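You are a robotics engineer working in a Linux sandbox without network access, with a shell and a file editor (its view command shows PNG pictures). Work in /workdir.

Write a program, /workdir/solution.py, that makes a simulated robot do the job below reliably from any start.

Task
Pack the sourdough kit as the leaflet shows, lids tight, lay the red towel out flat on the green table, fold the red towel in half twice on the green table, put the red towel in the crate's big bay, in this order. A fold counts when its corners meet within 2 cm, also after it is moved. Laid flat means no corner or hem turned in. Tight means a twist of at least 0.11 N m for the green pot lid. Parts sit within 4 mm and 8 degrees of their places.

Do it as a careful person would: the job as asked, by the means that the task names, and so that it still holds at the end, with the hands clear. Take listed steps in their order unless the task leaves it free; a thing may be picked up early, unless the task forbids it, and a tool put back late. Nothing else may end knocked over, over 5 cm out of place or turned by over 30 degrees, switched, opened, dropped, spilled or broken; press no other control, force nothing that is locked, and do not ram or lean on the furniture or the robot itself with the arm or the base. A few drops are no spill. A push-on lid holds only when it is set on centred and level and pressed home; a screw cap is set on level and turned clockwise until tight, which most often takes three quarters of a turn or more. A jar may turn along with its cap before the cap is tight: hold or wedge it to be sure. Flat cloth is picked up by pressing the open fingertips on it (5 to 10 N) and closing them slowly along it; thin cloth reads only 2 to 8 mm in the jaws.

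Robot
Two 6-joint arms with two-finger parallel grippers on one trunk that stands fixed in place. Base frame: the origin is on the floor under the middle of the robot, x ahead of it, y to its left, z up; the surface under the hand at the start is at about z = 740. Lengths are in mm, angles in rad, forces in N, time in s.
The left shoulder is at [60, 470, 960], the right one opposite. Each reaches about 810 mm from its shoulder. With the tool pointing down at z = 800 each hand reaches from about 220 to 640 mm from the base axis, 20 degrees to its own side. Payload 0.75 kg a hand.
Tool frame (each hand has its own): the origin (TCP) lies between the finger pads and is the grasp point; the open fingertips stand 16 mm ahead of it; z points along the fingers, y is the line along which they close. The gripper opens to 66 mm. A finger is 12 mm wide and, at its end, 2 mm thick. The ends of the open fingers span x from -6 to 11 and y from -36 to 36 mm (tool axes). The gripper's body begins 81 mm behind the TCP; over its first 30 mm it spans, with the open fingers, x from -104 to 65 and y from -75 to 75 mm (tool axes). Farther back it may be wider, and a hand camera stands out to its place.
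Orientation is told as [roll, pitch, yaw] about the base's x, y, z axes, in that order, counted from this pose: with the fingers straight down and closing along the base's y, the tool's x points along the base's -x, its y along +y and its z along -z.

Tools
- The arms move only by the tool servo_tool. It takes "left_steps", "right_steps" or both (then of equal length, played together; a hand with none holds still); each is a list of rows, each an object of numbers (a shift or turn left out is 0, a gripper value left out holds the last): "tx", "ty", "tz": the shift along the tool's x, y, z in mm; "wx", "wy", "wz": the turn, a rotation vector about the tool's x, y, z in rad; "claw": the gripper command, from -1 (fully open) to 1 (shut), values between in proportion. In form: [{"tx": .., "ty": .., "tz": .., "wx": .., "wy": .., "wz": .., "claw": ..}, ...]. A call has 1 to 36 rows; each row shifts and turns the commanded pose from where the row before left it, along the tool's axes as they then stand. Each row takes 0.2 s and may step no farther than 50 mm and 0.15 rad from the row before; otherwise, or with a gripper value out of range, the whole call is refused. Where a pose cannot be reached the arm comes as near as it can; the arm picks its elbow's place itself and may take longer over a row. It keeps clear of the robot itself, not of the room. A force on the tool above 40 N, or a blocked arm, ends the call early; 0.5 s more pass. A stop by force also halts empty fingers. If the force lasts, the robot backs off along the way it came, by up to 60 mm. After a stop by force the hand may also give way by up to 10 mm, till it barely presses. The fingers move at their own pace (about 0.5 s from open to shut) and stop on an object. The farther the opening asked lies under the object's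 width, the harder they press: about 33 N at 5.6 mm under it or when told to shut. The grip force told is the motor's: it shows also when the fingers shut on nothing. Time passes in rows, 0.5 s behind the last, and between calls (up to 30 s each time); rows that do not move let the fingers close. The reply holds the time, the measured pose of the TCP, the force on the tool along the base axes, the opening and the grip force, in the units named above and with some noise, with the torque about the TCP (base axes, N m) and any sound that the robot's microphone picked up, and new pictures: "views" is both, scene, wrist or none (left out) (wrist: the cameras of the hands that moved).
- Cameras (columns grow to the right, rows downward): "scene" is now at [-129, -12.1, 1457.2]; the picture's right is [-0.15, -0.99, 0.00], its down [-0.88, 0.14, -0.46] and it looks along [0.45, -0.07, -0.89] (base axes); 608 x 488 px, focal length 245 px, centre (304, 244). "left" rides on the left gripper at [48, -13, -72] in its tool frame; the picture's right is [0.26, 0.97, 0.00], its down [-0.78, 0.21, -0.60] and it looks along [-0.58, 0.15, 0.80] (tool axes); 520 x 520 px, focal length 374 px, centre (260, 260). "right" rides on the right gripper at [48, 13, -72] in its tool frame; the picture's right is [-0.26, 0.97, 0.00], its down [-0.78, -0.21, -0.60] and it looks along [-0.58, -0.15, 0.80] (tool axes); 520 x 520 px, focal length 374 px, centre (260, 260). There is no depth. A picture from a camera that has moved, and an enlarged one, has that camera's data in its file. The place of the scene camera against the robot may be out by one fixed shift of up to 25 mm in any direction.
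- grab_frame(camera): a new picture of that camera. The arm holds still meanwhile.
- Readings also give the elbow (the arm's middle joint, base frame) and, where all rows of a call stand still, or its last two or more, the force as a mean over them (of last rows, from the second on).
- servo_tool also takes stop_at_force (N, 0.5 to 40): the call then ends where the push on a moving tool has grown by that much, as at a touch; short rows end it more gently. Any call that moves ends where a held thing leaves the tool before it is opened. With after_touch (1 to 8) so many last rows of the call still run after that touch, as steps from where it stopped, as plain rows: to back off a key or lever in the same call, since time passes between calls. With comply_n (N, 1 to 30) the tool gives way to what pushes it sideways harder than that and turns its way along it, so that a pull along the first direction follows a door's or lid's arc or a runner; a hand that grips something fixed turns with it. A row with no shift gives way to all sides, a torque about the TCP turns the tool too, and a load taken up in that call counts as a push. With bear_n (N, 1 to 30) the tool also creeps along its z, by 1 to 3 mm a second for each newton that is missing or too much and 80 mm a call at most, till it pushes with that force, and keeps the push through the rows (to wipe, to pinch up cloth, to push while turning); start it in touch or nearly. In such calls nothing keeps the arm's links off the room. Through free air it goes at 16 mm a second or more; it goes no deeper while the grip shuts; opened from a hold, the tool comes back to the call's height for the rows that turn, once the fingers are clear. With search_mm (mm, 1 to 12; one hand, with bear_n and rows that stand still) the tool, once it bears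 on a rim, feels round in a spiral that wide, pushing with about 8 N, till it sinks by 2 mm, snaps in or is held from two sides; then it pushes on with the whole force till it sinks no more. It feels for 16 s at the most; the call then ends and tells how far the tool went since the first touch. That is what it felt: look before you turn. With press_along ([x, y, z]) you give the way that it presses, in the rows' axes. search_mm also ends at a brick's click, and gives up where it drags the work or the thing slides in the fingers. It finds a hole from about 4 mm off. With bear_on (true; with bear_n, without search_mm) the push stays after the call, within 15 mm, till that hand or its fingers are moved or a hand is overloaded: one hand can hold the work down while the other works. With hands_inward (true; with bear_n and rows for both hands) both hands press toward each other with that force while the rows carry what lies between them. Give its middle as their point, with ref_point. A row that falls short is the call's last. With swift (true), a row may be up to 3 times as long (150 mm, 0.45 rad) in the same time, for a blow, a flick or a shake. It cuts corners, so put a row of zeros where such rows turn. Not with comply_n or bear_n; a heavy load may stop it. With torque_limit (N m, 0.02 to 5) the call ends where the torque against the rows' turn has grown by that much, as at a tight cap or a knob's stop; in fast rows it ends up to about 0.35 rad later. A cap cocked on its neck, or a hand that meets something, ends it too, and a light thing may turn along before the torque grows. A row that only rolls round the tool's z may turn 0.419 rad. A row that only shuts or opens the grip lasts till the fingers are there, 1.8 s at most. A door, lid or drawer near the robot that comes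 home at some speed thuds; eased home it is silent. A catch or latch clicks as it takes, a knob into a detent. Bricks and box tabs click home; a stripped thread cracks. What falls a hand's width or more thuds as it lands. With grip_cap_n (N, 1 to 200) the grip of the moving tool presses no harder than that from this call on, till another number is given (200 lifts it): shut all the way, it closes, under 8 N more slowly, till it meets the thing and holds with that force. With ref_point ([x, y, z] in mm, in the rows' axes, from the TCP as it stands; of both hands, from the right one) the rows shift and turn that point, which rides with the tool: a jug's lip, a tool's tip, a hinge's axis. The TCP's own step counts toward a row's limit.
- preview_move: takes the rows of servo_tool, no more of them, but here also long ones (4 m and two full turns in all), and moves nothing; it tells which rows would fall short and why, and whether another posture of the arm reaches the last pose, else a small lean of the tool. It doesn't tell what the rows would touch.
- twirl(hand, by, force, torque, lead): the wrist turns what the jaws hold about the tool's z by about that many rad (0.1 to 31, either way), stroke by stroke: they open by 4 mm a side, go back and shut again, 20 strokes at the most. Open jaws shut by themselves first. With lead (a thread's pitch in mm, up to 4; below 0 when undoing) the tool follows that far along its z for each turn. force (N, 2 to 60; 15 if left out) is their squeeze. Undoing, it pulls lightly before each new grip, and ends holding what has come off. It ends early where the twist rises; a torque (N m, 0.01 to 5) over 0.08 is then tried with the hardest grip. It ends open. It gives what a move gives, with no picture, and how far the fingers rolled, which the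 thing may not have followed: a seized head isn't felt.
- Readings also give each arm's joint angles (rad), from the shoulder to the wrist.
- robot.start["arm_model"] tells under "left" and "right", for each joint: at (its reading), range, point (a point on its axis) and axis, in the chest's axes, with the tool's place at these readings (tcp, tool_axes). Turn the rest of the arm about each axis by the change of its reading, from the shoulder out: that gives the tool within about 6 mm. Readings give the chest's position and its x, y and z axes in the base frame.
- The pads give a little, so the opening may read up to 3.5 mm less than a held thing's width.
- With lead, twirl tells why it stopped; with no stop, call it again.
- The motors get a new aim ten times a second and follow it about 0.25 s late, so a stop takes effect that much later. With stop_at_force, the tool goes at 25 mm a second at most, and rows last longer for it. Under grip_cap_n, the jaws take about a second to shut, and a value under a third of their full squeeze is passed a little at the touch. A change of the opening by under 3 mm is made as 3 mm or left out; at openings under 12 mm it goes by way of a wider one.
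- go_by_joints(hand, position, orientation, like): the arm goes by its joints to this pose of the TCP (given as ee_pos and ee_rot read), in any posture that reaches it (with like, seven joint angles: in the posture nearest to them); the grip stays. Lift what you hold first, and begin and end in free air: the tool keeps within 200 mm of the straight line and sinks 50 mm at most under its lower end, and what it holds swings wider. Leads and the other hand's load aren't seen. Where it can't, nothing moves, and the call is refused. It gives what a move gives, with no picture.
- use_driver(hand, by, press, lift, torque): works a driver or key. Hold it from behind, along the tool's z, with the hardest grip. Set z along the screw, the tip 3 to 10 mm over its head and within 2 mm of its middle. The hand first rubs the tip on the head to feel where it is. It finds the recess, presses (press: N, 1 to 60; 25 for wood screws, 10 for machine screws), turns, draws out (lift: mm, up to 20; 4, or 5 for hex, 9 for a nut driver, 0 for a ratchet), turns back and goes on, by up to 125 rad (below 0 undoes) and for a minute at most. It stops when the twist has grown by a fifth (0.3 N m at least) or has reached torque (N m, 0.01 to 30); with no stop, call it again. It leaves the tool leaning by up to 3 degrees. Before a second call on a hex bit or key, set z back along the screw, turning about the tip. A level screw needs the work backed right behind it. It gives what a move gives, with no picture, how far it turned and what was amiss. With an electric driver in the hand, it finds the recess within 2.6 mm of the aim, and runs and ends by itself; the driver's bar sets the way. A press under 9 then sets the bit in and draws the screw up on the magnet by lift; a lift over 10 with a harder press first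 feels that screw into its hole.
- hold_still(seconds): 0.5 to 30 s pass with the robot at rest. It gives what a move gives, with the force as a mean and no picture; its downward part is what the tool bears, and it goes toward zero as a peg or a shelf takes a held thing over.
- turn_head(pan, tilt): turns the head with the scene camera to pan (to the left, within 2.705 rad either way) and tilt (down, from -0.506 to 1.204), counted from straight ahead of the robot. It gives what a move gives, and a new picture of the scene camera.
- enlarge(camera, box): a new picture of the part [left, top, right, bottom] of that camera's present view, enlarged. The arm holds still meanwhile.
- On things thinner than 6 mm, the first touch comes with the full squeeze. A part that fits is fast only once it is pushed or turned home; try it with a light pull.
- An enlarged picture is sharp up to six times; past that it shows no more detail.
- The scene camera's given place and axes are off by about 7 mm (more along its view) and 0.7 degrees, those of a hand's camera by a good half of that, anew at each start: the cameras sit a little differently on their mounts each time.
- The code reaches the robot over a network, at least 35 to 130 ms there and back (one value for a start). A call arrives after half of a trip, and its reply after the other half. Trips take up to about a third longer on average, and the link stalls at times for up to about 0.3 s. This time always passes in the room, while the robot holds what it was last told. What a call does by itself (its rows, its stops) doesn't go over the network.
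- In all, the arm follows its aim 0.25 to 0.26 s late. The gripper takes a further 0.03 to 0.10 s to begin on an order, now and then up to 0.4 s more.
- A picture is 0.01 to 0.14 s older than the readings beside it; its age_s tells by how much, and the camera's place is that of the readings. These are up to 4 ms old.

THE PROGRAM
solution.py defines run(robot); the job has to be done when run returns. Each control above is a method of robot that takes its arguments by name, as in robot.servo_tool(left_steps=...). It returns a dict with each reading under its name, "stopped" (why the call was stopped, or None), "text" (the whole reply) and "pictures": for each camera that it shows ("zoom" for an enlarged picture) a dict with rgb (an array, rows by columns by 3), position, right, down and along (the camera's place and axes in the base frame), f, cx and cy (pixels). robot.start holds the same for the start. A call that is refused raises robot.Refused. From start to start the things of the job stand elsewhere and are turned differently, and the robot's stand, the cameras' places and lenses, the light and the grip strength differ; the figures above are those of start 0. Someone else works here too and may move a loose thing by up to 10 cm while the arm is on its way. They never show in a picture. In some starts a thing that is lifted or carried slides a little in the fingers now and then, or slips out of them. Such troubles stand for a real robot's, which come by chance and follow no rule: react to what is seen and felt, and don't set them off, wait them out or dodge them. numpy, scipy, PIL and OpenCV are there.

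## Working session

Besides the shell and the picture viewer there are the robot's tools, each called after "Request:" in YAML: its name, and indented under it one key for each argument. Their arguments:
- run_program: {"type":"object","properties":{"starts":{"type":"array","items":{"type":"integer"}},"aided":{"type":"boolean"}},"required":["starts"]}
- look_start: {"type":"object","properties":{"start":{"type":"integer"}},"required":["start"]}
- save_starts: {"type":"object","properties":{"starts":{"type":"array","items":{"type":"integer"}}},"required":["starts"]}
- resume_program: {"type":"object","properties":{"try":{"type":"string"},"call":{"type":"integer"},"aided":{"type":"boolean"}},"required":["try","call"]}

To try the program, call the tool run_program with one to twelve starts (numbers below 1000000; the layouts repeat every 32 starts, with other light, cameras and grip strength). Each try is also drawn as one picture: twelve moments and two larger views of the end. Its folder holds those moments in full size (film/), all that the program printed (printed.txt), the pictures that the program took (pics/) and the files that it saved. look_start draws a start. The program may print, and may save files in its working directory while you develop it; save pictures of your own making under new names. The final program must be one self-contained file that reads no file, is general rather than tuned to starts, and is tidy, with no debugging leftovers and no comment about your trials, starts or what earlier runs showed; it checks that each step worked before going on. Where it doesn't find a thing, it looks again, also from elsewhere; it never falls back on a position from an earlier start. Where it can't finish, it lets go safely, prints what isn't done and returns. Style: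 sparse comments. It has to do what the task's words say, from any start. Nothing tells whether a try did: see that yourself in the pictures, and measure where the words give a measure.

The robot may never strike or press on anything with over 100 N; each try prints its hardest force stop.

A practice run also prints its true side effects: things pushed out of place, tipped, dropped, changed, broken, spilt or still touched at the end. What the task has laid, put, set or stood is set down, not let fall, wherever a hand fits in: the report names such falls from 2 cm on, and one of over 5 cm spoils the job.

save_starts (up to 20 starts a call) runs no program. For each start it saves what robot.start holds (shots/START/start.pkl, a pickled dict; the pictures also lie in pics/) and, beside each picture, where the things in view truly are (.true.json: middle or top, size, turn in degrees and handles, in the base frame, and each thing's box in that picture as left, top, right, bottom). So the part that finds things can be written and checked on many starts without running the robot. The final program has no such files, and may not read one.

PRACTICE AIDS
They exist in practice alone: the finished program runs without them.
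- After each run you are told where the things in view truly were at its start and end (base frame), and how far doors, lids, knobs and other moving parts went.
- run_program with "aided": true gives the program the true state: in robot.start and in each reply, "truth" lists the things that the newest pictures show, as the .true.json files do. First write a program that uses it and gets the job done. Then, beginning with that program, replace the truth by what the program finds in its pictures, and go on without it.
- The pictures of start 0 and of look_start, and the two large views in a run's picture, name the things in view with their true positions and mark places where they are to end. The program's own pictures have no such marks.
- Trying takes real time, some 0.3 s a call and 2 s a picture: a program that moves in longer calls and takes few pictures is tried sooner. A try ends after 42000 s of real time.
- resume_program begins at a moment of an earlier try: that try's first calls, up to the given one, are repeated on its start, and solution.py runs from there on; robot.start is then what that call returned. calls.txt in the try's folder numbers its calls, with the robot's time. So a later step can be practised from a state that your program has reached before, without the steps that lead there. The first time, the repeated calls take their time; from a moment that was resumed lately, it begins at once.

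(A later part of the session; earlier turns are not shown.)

View /workdir/v/a.png

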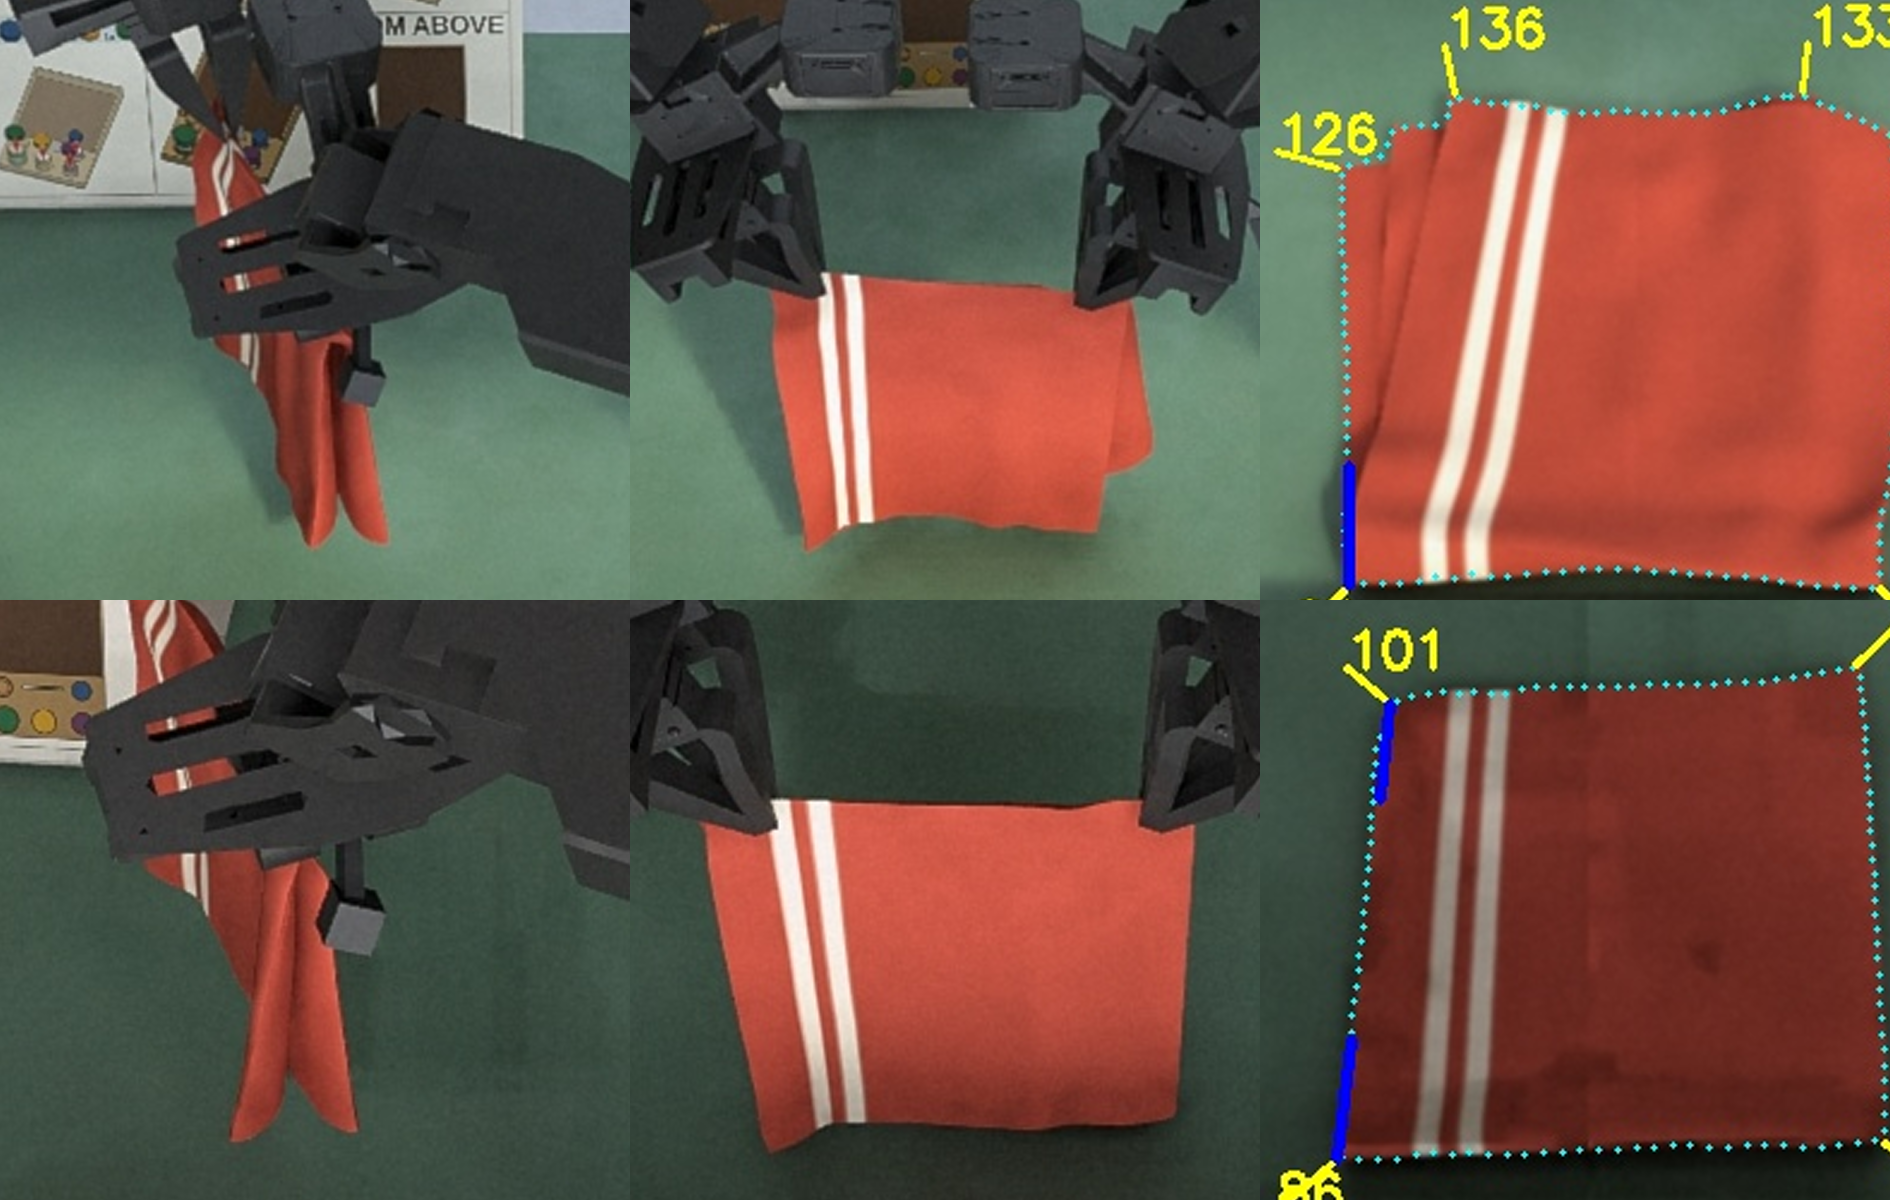

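```bash
cd /workdir; ls; wc -l src/*.py; cat build.py
```

```text
both.sh
build.py
camerr.py
ck.py
dev
ed.py
lay.py
mont.py
pick.py
pick2.py
pics
pics.sh
runs
seg.sh
shots
solution.py
src
start0
strip.py
sv
v
    95 src/10_geom.py
   397 src/20_view.py
    40 src/30_kin.py
   271 src/40_rig.py
   340 src/50_scene.py
    88 src/55_plan.py
   529 src/60_kit.py
   142 src/70_towel.py
   588 src/75_fold.py
    53 src/90_run.py
  2543 total
import sys,glob,re
# build.py [final] [extra files...]
args=sys.argv[1:]; final='final' in args; extra=[a for a in args if a.endswith('.py')]
out=next((a[2:] for a in args if a.startswith('o=')),'solution.py')
parts=[open(f).read().rstrip('\n') for f in sorted(glob.glob('/workdir/src/*.py'))]
s='\n\n\n'.join(parts)+'\n'
if final: s=''.join(l for l in s.splitlines(True) if '#DBG' not in l)
else: s+='\n\n'+open('/workdir/dev/dbg.py').read()+''.join('\n\n'+open(f).read() for f in extra)
open(out,'w').write(s); compile(s,out,'exec')
```

```bash
cd /workdir; sed -n 1,420p src/75_fold.py
```

```text
# ---------------------------------------------------------------- handling the towel

GAPE = 50.0
ONE_LAYER, TWO_LAYERS = 0.8, 4.0  # the least widths of fresh pinches
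Grasp = collections.namedtuple('Grasp', 'point way play')  # the fingers close along way, give or take play degrees


def tip_grasp(tip):
    """A pinch with the outer fingertip just inside the tip; at a true corner it closes across the long hem."""
    if tip.hem is None:
        return Grasp(tip.point - (GAPE / 2 + 10) * tip.out, -tip.out, 40 if tip.angle < 75 * DEG else 90)
    side = -np.sqrt(2) * tip.out - tip.hem
    way = unit(side + 0.18 * tip.hem)
    return Grasp(tip.point + 14 * tip.hem + 6 * side + GAPE / 2 * way, way, 20)


def limb(arm, T):
    """Points of the hand and the forearm."""
    q = arm.joints(T)
    elbow = arm.shoulder + spin(q[0] * Z) @ spin(q[1] * Y) @ UPPER
    core = np.vstack([np.linspace(carry(T, -110 * Z), wrist(T), 4), np.linspace(wrist(T), elbow, 10)])
    return np.vstack([carry(T, hand_points(GAPE))] + [core + 35 * way for way in (X, Y, Z, -X, -Y, -Z)])


class Hands:
    """Pinches, carries and lets go of cloth."""

    def __init__(self, rig, scene):
        self.rig, self.scene = rig, scene
        self.holding = []  # the latest last

    def span(self):
        return norm(self.holding[0].tip - self.holding[-1].tip)

    def move(self, *legs, speed=210.0, rest=0):
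        arrived = self.rig.go(*legs, speed=speed, rest=rest, touching=len(legs[0]) > 1)
        log('  moved', arrived, [(arm.side, arm.miss(T), arm.width, int(180 - tilt(T) / DEG), self.rig.reply[arm.side + '_ft_force']) for arm, T in legs[-1].items()])  #DBG
        if not arrived:
            self.jaws(self.holding, [0])
        if any(arm.width < ONE_LAYER for arm in self.holding):
            raise Trouble('the towel slipped out of the fingers')
        if not arrived:
            self.rig.go(legs[-1], speed=speed / 2)

    def jaws(self, arms, widths, shifts=None):
        """Takes the fingers through the widths, briskly if the hands shift meanwhile; tells whether they got to the end."""
        rows = {arm: [{'claw': float(1 - 2 * width / OPEN)} for width in widths] for arm in arms}
        for arm, shift in (shifts or {}).items():
            path = [shifted(arm.aim, (k + 1) / len(widths) * shift) for k in range(len(widths))]
            for row, step in zip(rows[arm], arm.rows(path)):
                row.update(step)
        return self.rig.play(rows)

    def bear(self, poses, force):
        self.rig.follow({arm: arm.path(shifted(T, 8 * Z), 90) + arm.path(arm.pressing(force, T), 70, shifted(T, 8 * Z))
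                         for arm, T in poses.items()}, touching=True)

    def approach(self, poses, gape):
        if any(arm.strain(T) > 1.1 for arm, T in poses.items()):
            raise Trouble('the towel cannot be reached')
        self.jaws(poses, [gape])
        Relief(self.scene, 'towel').travel({arm: shifted(T, 40 * Z) for arm, T in poses.items()}, 0)

    def level(self):
        """Touches the table with each fingertip, to learn at which roll both bear alike."""
        relief, poses, heights = Relief(self.scene), {}, []
        for arm in self.rig.arms:
            spots = [pose([x, arm.sign * y, TABLE], downward(-arm.sign * 60 * DEG)) @ pose(-TIP)
                     for x in range(350, 540, 30) for y in range(120, 440, 30) if abs(arm.sign * y - self.scene.table.foot[1]) < 540]
            poses[arm] = min(spots, key=lambda T: relief.cost(arm, shifted(T, Z), hand_points(OPEN)))
        self.jaws(poses, [OPEN])
        relief.travel({arm: shifted(T, 20 * Z) for arm, T in poses.items()}, 0)
        for side in (1, -1):
            tip = TIP + side * (OPEN / 2 + 2) * Y
            self.bear({arm: T @ pose(tip, spin(side * 3 * DEG * X)) @ pose(-tip) for arm, T in poses.items()}, 9)
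            heights.append([carry(arm.tool, tip)[2] for arm in poses])
        for arm, roll in zip(poses, np.subtract(*heights) / (OPEN + 4)):
            log('level', arm.side, '%.2f' % (roll / DEG), heights, arm.tip)  #DBG
            arm.correct_roll(roll * (abs(roll) < 1.5 * DEG))
        self.withdraw(poses, 130)

    def gather(self, poses, ways, gape, force):
        """The outer fingertips gather the cloth along the ways, or with no way both do, slowly."""
        shut = {arm: shifted(T, gape / 2 * ways[arm]) for arm, T in poses.items()}
        for _ in range(3):
            shifts = {arm: gape / 2 * ways[arm] for arm in poses if ways[arm].any()}
            self.bear({arm: shifted(T, -shifts.get(arm, 0)) for arm, T in shut.items()}, force)
            if self.jaws(poses, np.linspace(gape, 0, 2 + int(gape / (5 if shifts else 9)))[1:], shifts):
                break
            gape = max(arm.width for arm in poses)
        else:
            self.jaws(poses, [0])
        for arm, T in shut.items(): log('pinch', arm.side, carry(T, TIP), 'lean %.0f' % (180 - tilt(T) / DEG), arm.miss(T), arm.width, gape, force)  #DBG
        return shut

    def pinch(self, poses, ways, gape, doubled=False):
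        """Tells whether all hands caught cloth. To catch both layers of doubled cloth takes a firmer push."""
        shut = self.gather(poses, ways, gape, 20 if doubled else 9)
        for force in (23, 26):
            thin = {arm: T for arm, T in poses.items() if doubled and arm.width < TWO_LAYERS}
            if thin:
                self.jaws(thin, np.linspace(12, gape, 4))
                self.gather(thin, ways, gape, force)
        caught = all(arm.width > (0.6 * TWO_LAYERS if doubled else ONE_LAYER) for arm in poses)
        self.rig.go({arm: shifted(T, 12 * Z) for arm, T in shut.items()}, speed=50)
        self.holding += poses
        return caught

    def smooth_out(self, poses, ways, gape, pull=0):
        """Opens the fingers while they bear down, the outer ones against the ways, which spreads the pleats again.

        Before that they draw the cloth between the hands taut by pull."""
        self.bear(poses, 6)
        if pull:
            self.rig.follow({arm: arm.path(arm.pressing(6, shifted(T, -pull * ways[arm])), 40, arm.aim)
                             for arm, T in poses.items()}, touching=True)
            log('  pulled', pull, [(arm.side, arm.miss(T)) for arm, T in poses.items()])  #DBG
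        self.jaws(poses, np.linspace(12, gape, 6), {arm: -(gape / 2 + 4) * way for arm, way in ways.items()})
        log('  smoothed', [(arm.side, arm.miss(T), arm.width) for arm, T in poses.items()])  #DBG
        self.withdraw(poses)

    def slip_off(self, way, by=18):
        """The leading fingers open a little, and the others tip the pleat over that way."""
        self.jaws(self.holding, (12, 16, 16), {arm: 5 * way for arm in self.holding})
        self.rig.go({arm: shifted(arm.tool, 9 * Z) for arm in self.holding})
        self.jaws(self.holding, (20, 25, 30), {arm: (by + 7) * way for arm in self.holding})
        self.jaws(self.holding, (30, 30, GAPE), {arm: 40 * Z for arm in self.holding})
        self.withdraw(self.holding)

    def let_go(self, arms):
        """Lowers what these hands hold, and opens them there."""
        relief, goals = Relief(self.scene, 'towel'), {}
        for arm in set(arms) & set(self.holding):
            room = -relief.depths(carry(arm.tool, hand_points(GAPE)))[2]
            if room > 30:
                goals[arm] = reaching(arm, arm.tip - (room - 15) * Z, arm.tool[:3, :3])
        if goals:
            self.rig.go(goals)
        self.jaws(arms, [GAPE])
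        self.withdraw(arms)

    def withdraw(self, arms, rise=20):
        self.holding = [arm for arm in self.holding if arm not in arms]
        raised = {arm: shifted(arm.tool, rise * Z) for arm in arms}
        self.rig.go(raised, {arm: T @ pose(-40 * Z) for arm, T in raised.items()}, speed=130)
        self.rig.park(arms)

    def recover(self):
        """Takes away the hands that hold nothing."""
        self.holding = [arm for arm in self.holding if arm.width > ONE_LAYER]
        empty = [arm for arm in self.rig.arms if arm not in self.holding]
        if empty:
            self.let_go(empty)


class Drape:
    """The towel as both hands hold it on a line, with cloth that long hanging from them.

    The line is given by its middle and by the bearing across it, away from the robot."""

    def __init__(self, hands, length, edge=0, gape=GAPE, doubled=False):
        self.hands, self.arms, self.gape, self.doubled = hands, hands.rig.arms, gape, doubled
        self.length, self.drop, self.edge = length, length + 12, edge
        self.middle = self.angle = self.span = None
        self.ahead = 0 * X  # the way it has been flung

    def poses(self, middle, angle, wider=0):
        along = heading(angle + np.pi / 2)
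        return {arm: self.hand(arm, middle + arm.sign * (self.span / 2 + wider) * along, angle) for arm in self.arms}

    def hand(self, arm, point, angle):
        """Close together the hands lean apart, the nearer one more. On the table the fingertips stay level."""
        lean = np.interp(self.span, (170, 290), (1, 0)) * (25 + 9 * arm.sign * np.sin(angle))
        yaw = angle - arm.sign * np.pi / 2
        R = spin(5 * DEG * self.edge * heading(angle - np.pi / 2)) @ downward(yaw, lean * DEG)
        if point[2] < TABLE + 4:
            return reaching(arm, point, R, 0, yaw + np.pi * (np.cos(yaw - arm.radial(point)) < 0), 0.88)
        outward = heading(arm.radial(point))
        spare = (10 + 20 * (self.ahead.any() if point[2] > TABLE + 80 else max(self.ahead @ outward, 0))) * outward
        toward = angle + np.pi * (heading(angle) @ outward < 0) if self.ahead.any() else None
        return shifted(reaching(arm, point + spare, R, 0, toward, 0.8), -spare)

    def ways(self):
        return {arm: self.edge * heading(self.angle) for arm in self.arms}

    def approach(self, left, right):
        self.middle, self.span = np.r_[(left + right)[:2] / 2, TABLE + 2], max(norm(left - right), 130)
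        self.angle = bearing(np.cross(left - right, Z))
        if any(arm.strain(T) > 1.1 for arm, T in self.poses(self.middle, self.angle).items()):
            raise Trouble('the towel cannot be reached')
        self.hands.approach(self.poses(self.middle + 30 * Z, self.angle, 30 * (self.span < 250)), self.gape)

    def pick_up(self):
        poses, ways = self.poses(self.middle, self.angle), self.ways()
        self.hands.move({arm: shifted(T, 35 * Z) for arm, T in poses.items()}, speed=120)
        held = self.hands.pinch(poses, ways, self.gape, self.doubled)
        left, right = (carry(poses[arm], TIP) + self.gape / 2 * ways[arm] for arm in self.arms)
        self.middle, self.span = (left + right) / 2 + 12 * Z, norm(left - right)
        if held:
            self.span *= 1.022
            self.sweep(self.middle, self.angle, *[(0.3 * z * self.edge, z) for z in (70, self.drop + 40)])
        else:
            self.smooth_out()
        return held

    def sweep(self, origin, angle, *offsets, speed=150, rest=0):
        """Takes the line through places given by how far they lie behind and above the origin."""
        legs = []
        for behind, above in offsets:
            middle = origin + behind * heading(angle) + above * Z
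            count = int(max(norm(middle - self.middle) / (0.2 * speed), abs(angle - self.angle) / 0.09)) + 2
            legs += list(map(self.poses, np.linspace(self.middle, middle, count), np.linspace(self.angle, angle, count)))[1:]
            self.middle, self.angle = middle, angle
        self.hands.move(*legs, speed=240, rest=rest)

    def comb(self):
        """Draws the hanging cloth over the edge of the plate, so that all its hems curl away from the robot."""
        drop, back = self.drop, 10 * np.sqrt(self.drop - 25)
        snap(self.hands.rig, 'lifted')  #DBG
        self.sweep(np.array([PLATE[0], 0, PLATE[1]]), 0, (50, drop - 55), (-back, drop - 50), (20 - back, drop + 15), (90, drop + 15))

    def lay(self, end, angle, lead, edge=NEAR):
        """Lays the cloth down toward the end, where that edge is to be.

        It lands too far off by lead and is drawn up low over the ground, which makes all its layers taut."""
        drop = self.drop
        landing = [(drop - 22, drop + 55), (drop, drop + 40), (drop, drop + 7), (drop - 55, drop - 25),
                   (.45 * drop - 5, .63 * drop), (.18 * drop - 5, .33 * drop), (10, 24), (-2, 8), (-lead, 7)]
        landing = np.add(landing, (lead, 0)) * (edge, 1)
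        self.sweep(end, angle, landing[0])
        self.sweep(end, angle, *landing[1:3], speed=100, rest=2)
        snap(self.hands.rig, 'hung')  #DBG
        self.sweep(end, angle, *landing[3:], speed=120)
        snap(self.hands.rig, 'laid')  #DBG

    def fling(self, end, angle, edge):
        """Swings the cloth back and draws it briskly down to the end, so that all its layers land trailing."""
        swing = np.array([(50, 1.08), (155, 1.08), (260, 1.04), (142, .7), (42, .28), (15, .19)]) * (edge, self.drop)
        self.ahead = -edge * heading(angle)
        self.sweep(end, angle, swing[0] + (0, 25), swing[0], rest=3)
        snap(self.hands.rig, 'hung')  #DBG
        middles = [end + behind * heading(angle) + above * Z for behind, above in swing[1:]]
        legs = [self.poses(middle, angle) for middle in middles]
        self.hands.rig.follow({arm: [leg[arm] for leg in legs] for arm in self.arms}, touching=True, swift=True)
        log('  flung', self.hands.rig.reply['time_s'], [(arm.miss(T), arm.width) for arm, T in legs[-1].items()]); snap(self.hands.rig, 'flung')  #DBG
        self.middle = middles[-1]
        self.sweep(end, angle, (4 * edge, 12), (-6 * edge, 7), speed=80)
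        snap(self.hands.rig, 'laid')  #DBG

    def smooth_out(self):
        self.span -= 4
        self.hands.smooth_out(self.poses(np.r_[self.middle[:2], TABLE + 2], self.angle), self.ways(), self.gape)


class Sheet(Drape):
    """The open towel, held by the corners of its near or its far edge. Far out the hands lean off the leaflet."""

    turned_over = False

    def hand(self, arm, point, angle):
        yaw = angle + arm.sign * self.edge * (135 if self.turned_over else 45) * DEG
        toward = yaw if self.edge == FAR and not self.turned_over else None
        return reaching(arm, point, downward(yaw), np.interp(point[0], (430, 520), (0, 22)), toward)

    def ways(self):
        return {arm: self.edge * heading(self.angle - arm.sign * self.edge * 45 * DEG) for arm in self.arms}

    def stretch(self):
        """Moves the hands apart till the hem holds them back."""
        while self.span < min(self.hands.span() + 8, LONG - 60):
            self.span += 12
            self.sweep(self.middle, self.angle, (0, 0))
        log('stretched', self.span, self.hands.span())  #DBG
        self.span = self.hands.span() + 2


class Folder:
    """Works in a lane of the table to the left of the crate; its origin is the middle of the flat towel's near hem."""

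    def __init__(self, rig, scene):
        self.rig, self.scene, self.hands = rig, scene, Hands(rig, scene)

    @property
    def origin(self):
        crate = carry(self.scene.crate.T, CRATE_CORNERS)[:, 1].max()
        return np.array([max(self.scene.table.foot[0] - 340, 268), np.clip(crate + 245, 30, 120), TABLE])

    def picture(self):
        lane = self.origin + [[-25, -400, 0], [-25, 400, 0], [480, 0, 0]]
        return self.rig.overview(np.vstack([lane, GRID[self.scene.towel > 0]]), 1040)

    def look(self, height=2):
        return Outline(self.picture(), TABLE + height)

    def pinching(self, arm, grasp, relief):
        """The cost and the tool pose of the best way to make that pinch."""
        others = [cKDTree(limb(other, other.tool)) for other in self.hands.holding if other is not arm]
        options = []
        for half, off in itertools.product((-90, 90), range(-grasp.play, grasp.play + 1, 10)):
            yaw = bearing(grasp.way) + (half + off) * DEG
            for least in (0, 14, 28):
                T = reaching(arm, grasp.point, downward(yaw), least, yaw)
                cost = relief.cost(arm, shifted(T, 6 * Z), hand_points(GAPE), 35) / 3 + abs(off) + (180 - tilt(T) / DEG) / 2
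                cramped = any(arm.strain(shifted(T, side * OPEN / 2 * T[:3, 1] - 12 * Z)) > 0.95 for side in (1, -1))
                astride = relief.depths(carry(T, np.linspace(TIP - OPEN / 2 * Y, TIP + OPEN / 2 * Y, 12)))[2] > 10
                if cost < np.inf and not cramped and not astride and all(other.query(limb(arm, T))[0].min() > 20 for other in others):
                    options.append((cost + 15 * abs(wrap(yaw - arm.radial(grasp.point))), T))
                    break
        return min(options, key=first, default=(np.inf, None))

    def pinch(self, plan):
        """Pinches the towel where plan(outline) says, farther in after each miss."""
        relief = Relief(self.scene, 'towel')
        for gape in (GAPE, GAPE + 8, OPEN):
            poses, ways = {}, {}
            for arm, grasp in plan(self.look()).items():
                point = grasp.point + 0.7 * (gape - GAPE) * grasp.way
                cost, poses[arm] = self.pinching(arm, grasp._replace(point=point), relief)
                if cost == np.inf:
                    raise Trouble('the towel cannot be reached')
                ways[arm] = poses[arm][:3, 1] * np.sign(poses[arm][:3, 1] @ grasp.way)
            self.hands.approach(poses, gape)
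            if self.hands.pinch(poses, ways, gape):
                return
            self.hands.let_go(poses)
        raise Trouble('the fingers miss the towel')

    def first_grip(self, outline):
        """The handiest tip."""
        relief = Relief(self.scene, 'towel')
        tips = sorted(outline.tips, key=lambda tip: tip.angle)[:3]
        tips += [outline.extreme(way)._replace(angle=np.pi, hem=None) for way in (Y, -Y, -X)]
        middle = outline.points.mean(0)
        tips += [Tip((middle + point) / 2 - 35 * X, -X, 2 * np.pi, None) for point in (middle, *outline.middles())]
        _, arm, tip = min(((self.pinching(arm, tip_grasp(tip), relief)[0] / 3 + tip.angle / DEG + 30 * (tip.hem is None)
                            + 100 * (tip.point[0] < 265), arm, tip) for arm in self.rig.arms for tip in tips), key=first)
        return {arm: tip_grasp(tip)}

    def regrip(self, outline):
        """A hand that holds a long hem which lies on top keeps it, and the other hand takes its end.

        Failing that, the latest grip is kept, and the other hand takes the trailing corner on its side."""
        holding, span, relief = self.hands.holding, self.hands.span(), Relief(self.scene, 'towel')
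        if 0 < span < LONG and outline.lies_open():
            return self.hands.let_go(self.rig.arms)
        other = dict(itertools.permutations(self.rig.arms))
        ends = [(outline.hem_end(keeper.tip), keeper) for keeper in holding]
        options = [(self.pinching(other[keeper], tip_grasp(end), relief)[0], end, keeper) for end, keeper in ends if end]
        _, end, keeper = min([(np.inf, None, holding[-1])] + options, key=first)
        arm = other[keeper]
        log('REGRIP', arm.side, bool(end), [int(min(o[0], 999)) for o in options])  #DBG
        if arm in holding:
            self.hands.let_go([arm])
            if not end and span < LONG and outline.area < 0.33:
                return
        self.pinch(lambda outline: {arm: tip_grasp(outline.hem_end(keeper.tip) or end if end else outline.trailing(arm))})

    def hanging(self, x, ys, z, least=0):
        return {arm: reaching(arm, np.array([x, y, TABLE + max(z, 15)]), downward(-arm.sign * 50 * DEG), least)
                for arm, y in ys.items()}

    def stretch(self):
        """Moves the hands apart till the towel holds them back; returns their places across the lane."""
        middle, span = self.origin[1], max(self.hands.span(), 200)
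        while span < 520:
            self.hands.move(self.hanging(430, {arm: middle + arm.sign * span / 2 for arm in self.rig.arms}, 420))
            if self.hands.span() < span - 8:
                break
            span += 20
        log('span', span, self.hands.span())  #DBG
        return {arm: middle + arm.sign * (self.hands.span() / 2 + 1) for arm in self.rig.arms}

    def hanging_length(self):
        try:
            outline, top = self.look(), self.hands.holding[0].tip
        except Trouble:
            return 200  # too short to hang into the picture
        eye, lowest = outline.view.eye, outline.extreme(-X).point
        bottom = eye + (lowest - eye) * (top[0] - 8 - eye[0]) / (lowest[0] - eye[0])
        log('length', top[2] - bottom[2], top)  #DBG
        return np.clip(top[2] - bottom[2], 150, 490)

    def trail(self):
        """Lets the towel hang and draws it away over the table, so that its lowest part trails toward the robot."""
        holding, self.scene.towel[:] = self.hands.holding, 0
        top = max(arm.tip[2] for arm in holding) + 60
        self.hands.move({arm: reaching(arm, np.r_[arm.tip[:2], top], arm.tool[:3, :3]) for arm in holding})
        if len(holding) == 1:
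            lanes = [{holding[0]: holding[0].sign * y} for y in (70, 0, 0, 40, 130)]
            self.hands.move(self.hanging(390, lanes.pop(0), 540), rest=3)
        else:
            lanes = [self.stretch()] * 4
        length = self.hanging_length()
        self.hands.move(self.hanging(232, lanes[0], length + 35), rest=3)
        self.hands.move(*[self.hanging(x, ys, length + z, 24)
                          for (x, z), ys in zip(((240, 15), (410, -65), (583, -290)), lanes[1:])], speed=160)

    def lift(self, drape, plan, height=2):
        """Lifts the towel by the two points that plan(outline, deeper) gives, farther in after each miss."""
        for deeper in (0, 2, 4, 6):
            outline = self.look(height)
            drape.approach(*plan(outline, deeper))
            if outline.has_moved(self.picture()):
                log('MOVED')  #DBG
                self.rig.park()
            elif drape.pick_up():
                return drape
        raise Trouble('the fingers miss the towel')

    def spread(self, outline, held, edge):
        """Lifts the towel by the corners of one edge and lays it out so that they form that or the other edge."""
        def plan(outline, deeper):
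            left, right = (tip.point for tip in outline.ends(held))
            along = (26 + deeper) * unit(left - right)
            return np.array([left - along, right + along]) + held * np.cross(along, Z)

        depth = SHORT if held == edge else np.clip(outline.sides[1::2].max(), SHORT - 50, SHORT)
        sheet = self.lift(Sheet(self.hands, depth - 44, held), plan)
        if outline.hem(held)[0] < LONG - 12:
            sheet.stretch()
```

```bash
cd /workdir; sed -n 420,600p src/75_fold.py; cat src/70_towel.py; cat src/90_run.py
```

```text
            sheet.stretch()
        sheet.turned_over = held != edge
        if edge == NEAR:
            sheet.comb()
        sheet.lay(self.origin + (44 if edge == NEAR else depth - 44) * X, 0, 5, edge)
        if sheet.turned_over:
            self.hands.let_go(self.rig.arms)
        else:
            sheet.smooth_out()

    def iron(self, outline, corners, pull=0, height=2):
        """Strokes flat a corner for each hand: the inner fingertip pins the cloth, the outer one skims over it."""
        relief, poses, ways = Relief(self.scene, 'towel'), {}, {}
        for k in corners:
            arm, corner, lack = self.rig.arms[k < 2], outline.corners[k], outline.lacks()[k]
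            way = unit(outline.corners.mean(0) - corner)
            inside = np.clip(lack + max(44, lack + 8), 56, 130)
            cost, T = self.pinching(arm, Grasp(corner + (inside - 35) * way, way, 30), relief)
            if cost < np.inf and all(norm(gap(T, other)[:3]) > 220 for other in poses.values()):
                ways[arm] = way = unit(T[:3, 1] * (T[:3, 1] @ way))
                poses[arm] = pose(corner + inside * way, spin(3 * DEG * np.cross(Z, way)) @ T[:3, :3]) @ pose(-TIP)
        if not poses:
            return outline
        self.hands.approach(poses, 0)
        self.hands.smooth_out(poses, ways, 62, pull * (len(poses) == 2))
        return self.look(height)

    def smooth(self, outline, landed):
        """Irons the corners of the edge that landed last; a towel in shape is drawn taut and ironed crosswise."""
        if not outline.measures(LONG, SHORT, 32):
            return self.iron(outline, [k for k in ((0, 3) if landed == NEAR else (1, 2)) if outline.ears()[k]])
        for pair in ([0, 2], [1, 3]):
            slack = np.hypot(LONG, SHORT) - norm(np.subtract(*outline.corners[pair]))
            lacks = outline.lacks()
            outline = self.iron(outline, pair, np.clip(slack / 2, 0, 12) + 5)
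            outline = self.iron(outline, [k for k in pair if outline.ears()[k] and outline.lacks()[k] < lacks[k] - 5])
        return outline

    def neaten(self, outline):
        """Lifts the open towel by the edge that landed last and lays it out anew; tells whether it got flat.

        A corner that ironing does not bring out is tucked under, so the towel is then turned over."""
        landed = NEAR
        for rounds_left in reversed(range(8)):
            outline = self.smooth(outline, landed)
            length = outline.hem(landed)[0]
            log('NEATEN', landed, outline.ears(), outline.is_whole(NEAR), outline.is_whole(FAR), '%.0f' % length, outline.is_flat())  #DBG
            if outline.is_flat() or not rounds_left or outline.area < 0.55 or length < 0.7 * LONG:
                return outline.is_flat()
            edge = NEAR if outline.ears().any() and length > LONG - 60 else landed
            log('SPREAD', 'N' if landed == NEAR else 'X' if edge == NEAR else 'F')  #DBG
            self.spread(outline, landed, edge)
            outline, landed = self.look(), -edge

    def flatten(self, deadline):
        blind = 0
        while self.rig.reply['time_s'] < deadline and blind < 4:
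            try:
                outline = self.look()
                if self.hands.holding:
                    self.regrip(outline)
                elif outline.lies_open() and self.neaten(outline):
                    return
                else:
                    self.pinch(self.first_grip)
                blind = 0
            except Trouble as trouble:
                log('TROUBLE', trouble)  #DBG
                self.hands.recover()
                if not self.hands.holding:
                    self.scene.survey()
                    blind += 1
            while self.hands.holding:
                try:
                    self.trail()
                    break
                except Trouble as trouble:
                    log('TROUBLE', trouble)  #DBG
                    self.hands.let_go(sorted(self.hands.holding, key=lambda arm: arm.width)[:1])
        raise Trouble('the towel does not lie flat')

    def take_off_crate(self):
        """Moves the towel to the lane if it lies in or on the crate."""
        if (footprint(carry(self.scene.crate.T, 0.9 * CRATE_CORNERS)) * self.scene.towel > 0).sum() > 200:
            self.pinch(self.first_grip)
            arm = self.hands.holding[0]
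            way = (min(arm.tip[0], 480), arm.tip[1], 200), (380, 0, 400), (400, 110, 200)
            self.hands.move(*[self.hanging(x, {arm: y}, z) for x, y, z in way])
            self.hands.let_go([arm])
            self.scene.survey()

    def halve(self, drape, sides, margins, offset):
        """Lifts the towel by the middles of two sides, so that both halves hang.

        The half that will lie below goes round the fingertips, so it is given more length by the offset."""
        def plan(outline, deeper):
            left, right = outline.middles()[sides]
            along = unit(left - right)
            return np.array([left - (margins[0] + deeper) * along, right + margins[1] * along]) + offset * np.cross(along, Z)

        return self.lift(drape, plan, 3)

    def fold_lengthwise(self):
        """Leaves the doubled towel aslant, so that each hand reaches the middle of one long side."""
        x, angle = max(self.origin[0] + 52, 355), 25 * DEG
        drape = self.halve(Drape(self.hands, (SHORT - GAPE) / 2), [3, 1], (18, 18), 6)
        drape.comb()
        drape.lay(np.array([x, 0.4 * x - 50, TABLE]) + GAPE / 2 * heading(angle), angle, 15)
        self.hands.slip_off(-heading(angle))
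        outline = self.iron(self.look(4), [1, 2], height=4)
        log('fold1', np.int32(outline.stripe_depths(*outline.corners[[1, 2]])))  #DBG
        if not outline.measures(LONG, SHORT / 2 - 2, 15):
            raise Trouble('the first fold is uneven')

    def fold_across(self):
        """Returns the way that the new crease faces."""
        x = self.origin[0]
        end, angle, edge = np.array([min(x + 165, 450), 10, TABLE]), -63 * DEG, FAR
        V = DBG.get('V', 'A')  #DBG
        if V != 'A': end, angle, edge = np.array([x + 42, 40, TABLE]), 0, NEAR  #DBG
        drape = self.halve(Drape(self.hands, (LONG - GAPE) / 2, doubled=True), [2, 0], (24, 12), 4 * edge)
        drape.comb() if V != 'A' else snap(self.rig, 'lifted')  #DBG
        drape.fling(end, angle, edge)
        DBG.get('again', lambda *a: 0)(drape, end, angle, edge)  #DBG
        self.hands.slip_off(drape.ahead)
        if not self.look(8).is_quartered():
            raise Trouble('the second fold is uneven')
        return drape.ahead

    def towing(self, arm, T, way):
        """The tool poses that tow the folded towel, held at the edge that faces that way, over the wall into the bay."""
        C, angle, past = self.scene.crate.T, bearing(way), -np.inf
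        axle, path = carry(T, TIP) - 130 * way, []
        while past < 190:
            turn = wrap(bearing(carry(C, (carry(inverse(C), axle)[1] - 110) * Y) - axle) - angle)
            angle += np.clip(turn, -0.1, 0.1)
            axle = axle + 14 * heading(angle) * (abs(turn) < 0.3)
            point = axle + 130 * heading(angle)
            past = 195 - carry(inverse(C), point)[1]
            point[2] = TABLE + np.interp(past, (-110, -30, 25, 80, 130, 190), (14, 85, 85, 52, 42, 13))
            path.append(reaching(arm, point, spin((angle - bearing(way)) * Z) @ T[:3, :3]))
        return path

    def stow(self, facing):
        """Pinches the middle of the crease that faces about that way, and tows the towel into the bay."""
        arm, crate = self.rig.right, self.scene.crate
        for deeper in (0, 2, 4, 6):
            outline = self.look(14)
            sides = zip(np.roll(outline.corners, 1, 0), outline.corners)
            way, middle = max(((np.cross(unit(b - a), Z), (a + b) / 2) for a, b in sides), key=lambda side: side[0] @ facing)
            R = spin(8 * DEG * np.cross(Z, way)) @ downward(bearing(way) + np.pi / 2)
            T = reaching(arm, middle - (28 + deeper) * way - 12 * Z, R, 0, bearing(way) + np.pi / 2, 0.8)
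            T = shifted(T, GAPE / 2 * way)
            self.hands.approach({arm: T}, GAPE)
            snap(self.rig, 'nose', ['right'])  #DBG
            if not outline.has_moved(self.picture()) and self.hands.pinch({arm: T}, {arm: -way}, GAPE):
                break
            self.hands.let_go([arm])
        else:
            raise Trouble('the fingers miss the folded towel')
        path = self.towing(arm, pose(arm.tip, R) @ pose(-TIP), way)
        k = np.argmax([T[2, 3] for T in path]); self.hands.move(*[{arm: T} for T in path[:k]], speed=160); snap(self.rig, 'wall'); path = path[k:]  #DBG
        self.hands.move(*[{arm: T} for T in path], speed=160)
        snap(self.rig, 'towed')  #DBG
        self.hands.slip_off(-crate.T[:3, 1], 12)
        self.scene.survey()
        outline = self.look(12)
        if (np.abs(carry(inverse(crate.T), outline.points) - Crate.BAY) > 135).any() or not outline.is_quartered():
            raise Trouble('the towel does not lie folded in the bay')
# ---------------------------------------------------------------- seeing the towel

LONG, SHORT = 393.0, 353.0
STRIPES = 34.0  # their distance from the long hems
NEAR, FAR = 1, -1
Tip = collections.namedtuple('Tip', 'point out angle hem')


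def quadrangle(points):
    """The near right, far right, far left and near left corner, from a line fitted to each side."""
    box = np.c_[cv2.boxPoints(cv2.minAreaRect(np.float32(points[:, :2]))), points[:4, 2]]
    box = box[np.argsort([bearing(corner - box.mean(0)) for corner in box])]
    lines = []
    for a, b in zip(np.roll(box, 1, 0), box):
        along, inward = unit(b - a), np.cross(Z, unit(b - a))
        s, depth = (points - a) @ along, (points - a) @ inward
        near = (np.abs(s / norm(b - a) - 0.5) < 0.38) & (depth < 0.4 * depth.max())
        slope, offset = stats.siegelslopes(depth[near], s[near]) if near.sum() > 20 else (0, 0)
        normal = inward - slope * along
        lines.append(np.r_[normal[:2], -offset - normal @ a])
    meets = np.cross(lines, np.roll(lines, -1, 0))
    return np.c_[meets[:, :2] / meets[:, 2:], box[:, 2]]


class Outline:
    """The towel's outline in a scene picture, cast on the plane at z, and its pointed places."""

    def __init__(self, view, z=TABLE + 2):
        self.red = red = morph(view.tint('red') > 0.5, cv2.MORPH_OPEN, 1)
        pale = (view.tint('table') < 0.3) & (view.rgb[..., 1] > 0.9 * np.median(view.rgb[..., 1]))
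        self.view, self.stripes = view, np.float32(pale & ~red & morph(red, cv2.MORPH_CLOSE, 14))
        patches = blobs(morph(red | (self.stripes > 0), cv2.MORPH_CLOSE, 4), 3000)
        if not patches:
            raise Trouble('the towel is not in view')
        pixels = max(cv2.findContours(np.uint8(patches[0]), cv2.RETR_EXTERNAL, cv2.CHAIN_APPROX_NONE)[0], key=len)
        points = ndimage.gaussian_filter1d(view.onto(pixels[:, 0], z), 1.5, axis=0, mode='wrap')
        run = np.r_[0, np.cumsum(norm(np.diff(points, axis=0), axis=1))]
        self.points = np.stack([np.interp(np.arange(0, run[-1], 2.0), run, column) for column in points.T], 1)
        self.area = cv2.contourArea(np.float32(self.points[:, :2])) / (LONG * SHORT)
        self.corners = quadrangle(self.points)
        self.sides = norm(self.corners - np.roll(self.corners, 1, 0), axis=1)  # near, right, far, left
        before, after = (unit(np.roll(self.points, 18 * way, 0) - np.roll(self.points, 3 * way, 0)) for way in (1, -1))
        angles = np.arctan2(np.cross(after, before)[:, 2], (before * after).sum(1)) % (2 * np.pi)
        bulge = self.points - ndimage.gaussian_filter1d(self.points, 8, axis=0, mode='wrap')
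        height = norm(bulge, axis=1) * (angles < 140 * DEG)
        peaks = (height > 2) & (height == ndimage.maximum_filter1d(height, 25, mode='wrap'))
        self.tips = [self.tip(k, -unit(before[k] + after[k]), angles[k]) for k in np.flatnonzero(peaks)]
        show_outline(view, self)  #DBG

    def tip(self, k, out, angle):
        """The stripes run beside the long hem, so they end in the other edge of a true corner."""
        inside = np.roll(self.points, -k, 0) - 9 * out
        before, after = (sample(self.stripes, self.view.project(inside[way * np.arange(4, 23)])).mean() for way in (-1, 1))
        is_corner = abs(before - after) > 0.15 and 60 * DEG < angle < 125 * DEG
        hem = spin(np.sign(before - after) * 135 * DEG * Z) @ out if is_corner else None
        return Tip(self.points[k] + 1.5 * out, out, angle, hem)

    def extreme(self, way):
        """The tip that sticks out farthest that way."""
        point = self.points[(self.points @ way).argmax()]
        close = self.points[norm(self.points - point, axis=1) < 45]
        return min([tip for tip in self.tips if norm(tip.point - point) < 25]
                   + [Tip(point, unit(point - close.mean(0)), np.pi, None)], key=lambda tip: tip.angle)

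    def trailing(self, arm):
        return self.extreme(unit([-1, 0.45 * arm.sign, 0]))

    def hem_end(self, hold):
        """The corner at the other end of the long hem that is held at that point, if its stripes show that it lies on top."""
        start, contour = self.view.onto(self.view.project(hold), self.points[0, 2]), np.float32(self.points[:, :2])
        for patch in blobs(morph(self.stripes, cv2.MORPH_CLOSE, 7), 1500):
            points = self.view.onto(np.argwhere(patch)[:, ::-1], start[2])
            far = norm(points - start, axis=1)
            end = points[far > far.max() - 5].mean(0)
            hem = unit(points[far > far.max() - 100].mean(0) - end)
            spans = far.min() < min(130, far.max() - 170) and 250 < norm(end - hold) < 380
            if spans and hem @ unit(start - end) > 0.75 and end[0] < hold[0] - 90:
                side = min(np.cross(hem, (Z, -Z)), key=lambda side: cv2.pointPolygonTest(contour, (end + 70 * hem + 50 * side)[:2], True))
                corner = Tip(end + STRIPES * side - 2 * hem, unit(side - hem), np.pi / 2, hem)
                return corner if cv2.pointPolygonTest(contour, corner.point[:2], True) > -12 else corner._replace(point=end + 12 * side)

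    def ends(self, edge):
        """The left and the right tip of the near or the far edge."""
        return [self.extreme(unit([-edge, side, 0])) for side in (1, -1)]

    def middles(self):
        """The places on the near, right, far and left side that lie halfway between the very tips of the corners."""
        before, after = (unit(self.corners - np.roll(self.corners, way, 0)) for way in (1, -1))
        tips = np.array([self.points[far > far.max() - 3].mean(0) for far in unit(before + after) @ self.points.T])
        halfway = (tips + np.roll(tips, 1, 0)) / 2
        edge = self.points[cKDTree(self.points).query(halfway, 21)[1]].mean(1)
        return edge + ((halfway - edge) * before).sum(1, keepdims=True) * before

    def has_moved(self, view):
        return (morph(view.tint('red') > 0.5, cv2.MORPH_OPEN, 2) & ~morph(self.red, cv2.MORPH_DILATE, 6)).sum() > 800

    def stripe_depths(self, left, right):
        """How far the stripes lie behind the edge between the two points, at places along it; 0 where none show."""
        edge = self.points[cKDTree(self.points).query(np.linspace(left, right, 16)[1:-1])[1]]
        depths = np.arange(0, 80, 2.0)
        marks = sample(self.stripes, self.view.project(edge[:, None] + depths[:, None] * np.cross(unit(left - right), Z)))
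        return (marks.sum(1) > 3) * (marks @ depths) / (marks.sum(1) + 1e-6)

    def hem(self, edge):
        """The length of that edge, and the depths of the stripes behind it."""
        left, right = (tip.point for tip in self.ends(edge)[::edge])
        return norm(left - right), self.stripe_depths(left, right)

    def lies_open(self):
        """Whether it is spread with a long hem toward the robot, turned in or not."""
        left, right = (tip.point for tip in self.ends(NEAR))
        length, depths = self.hem(NEAR)
        return self.area > 0.55 and length > max(0.7 * LONG, 2.4 * abs(left[0] - right[0])) and (depths > 0).mean() > 0.7

    def is_whole(self, edge):
        """Whether that edge is a long hem in its full length."""
        length, depths = self.hem(edge)
        return abs(length - LONG) < 18 and (np.abs(depths - STRIPES) < 9).mean() > 0.75

    def lacks(self):
        """How far the cloth stays short of each corner."""
        return cKDTree(self.points).query(self.corners)[0]

    def ears(self):
        """Which corners are turned in."""
        tips = [self.extreme(unit(corner - self.corners.mean(0))) for corner in self.corners]
        return np.array([tip.angle for tip in tips]) / DEG + self.lacks() > 122

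    def flaw(self):
        """How far it strays from a four-sided shape."""
        sides = np.vstack([np.linspace(a, b, 30) for a, b in zip(np.roll(self.corners, 1, 0), self.corners)])
        return cKDTree(self.points).query(sides)[0].max()

    def measures(self, width, depth, tolerance):
        return np.abs(self.sides - (width, depth, width, depth)).max() < tolerance

    def is_quartered(self):
        return self.measures(SHORT / 2, SHORT / 2, 40) and 0.17 < self.area < 0.28

    def is_flat(self):
        return (self.measures(LONG, SHORT + 3, 15) and self.flaw() < 15 and not self.ears().any()
                and self.is_whole(NEAR) and self.is_whole(FAR))
# ---------------------------------------------------------------- the job

PATIENCE = 1500.0  # seconds after which the towel is not begun again


def put_towel_away(scene, packer, folder):
    """Begins again with laying the towel out whenever a later step comes out wrong."""
    with contextlib.suppress(Trouble):
        packer.set_rest_aside()
        folder.hands.level()
    deadline = scene.rig.reply['time_s'] + PATIENCE
    for tries_left in reversed(range(5)):
        try:
            folder.take_off_crate()
            packer.push_crate_aside()
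            checkpoint(scene, 'aside')  #DBG
            folder.flatten(deadline)
            checkpoint(scene, 'flat')  #DBG
            folder.fold_lengthwise()
            checkpoint(scene, 'fold1')  #DBG
            facing = folder.fold_across()
            checkpoint(scene, 'fold2', facing=facing)  #DBG
            scene.survey()
            return folder.stow(facing)
        except Trouble:
            log('TOWEL TROUBLE', _sys.exc_info()[1])  #DBG
            folder.hands.let_go(scene.rig.arms)
            scene.survey()
            if not tries_left:
                raise


def run(robot):
    rig = Rig(robot)
    scene = Scene(rig)
    packer, folder = Packer(rig, scene), Folder(rig, scene)
    undone = 'the kit is not packed, and the towel is not folded and put away'
    try:
        scene.survey()
        gauge(scene)  #DBG
        scene.calibrate()
        packer.pack()
        checkpoint(scene, 'packed')  #DBG
        undone = 'the towel is not folded and put away'
        put_towel_away(scene, packer, folder)
        print('Done: the kit is packed, and the folded towel lies in the bay.')
    except Trouble as trouble:
        print(f'Not done: {undone} ({trouble}).')
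    try:
        packer.let_go()
        packer.put_rest_back()
    except Trouble as trouble:
        print(f'Not done: tidying up ({trouble}).')
```

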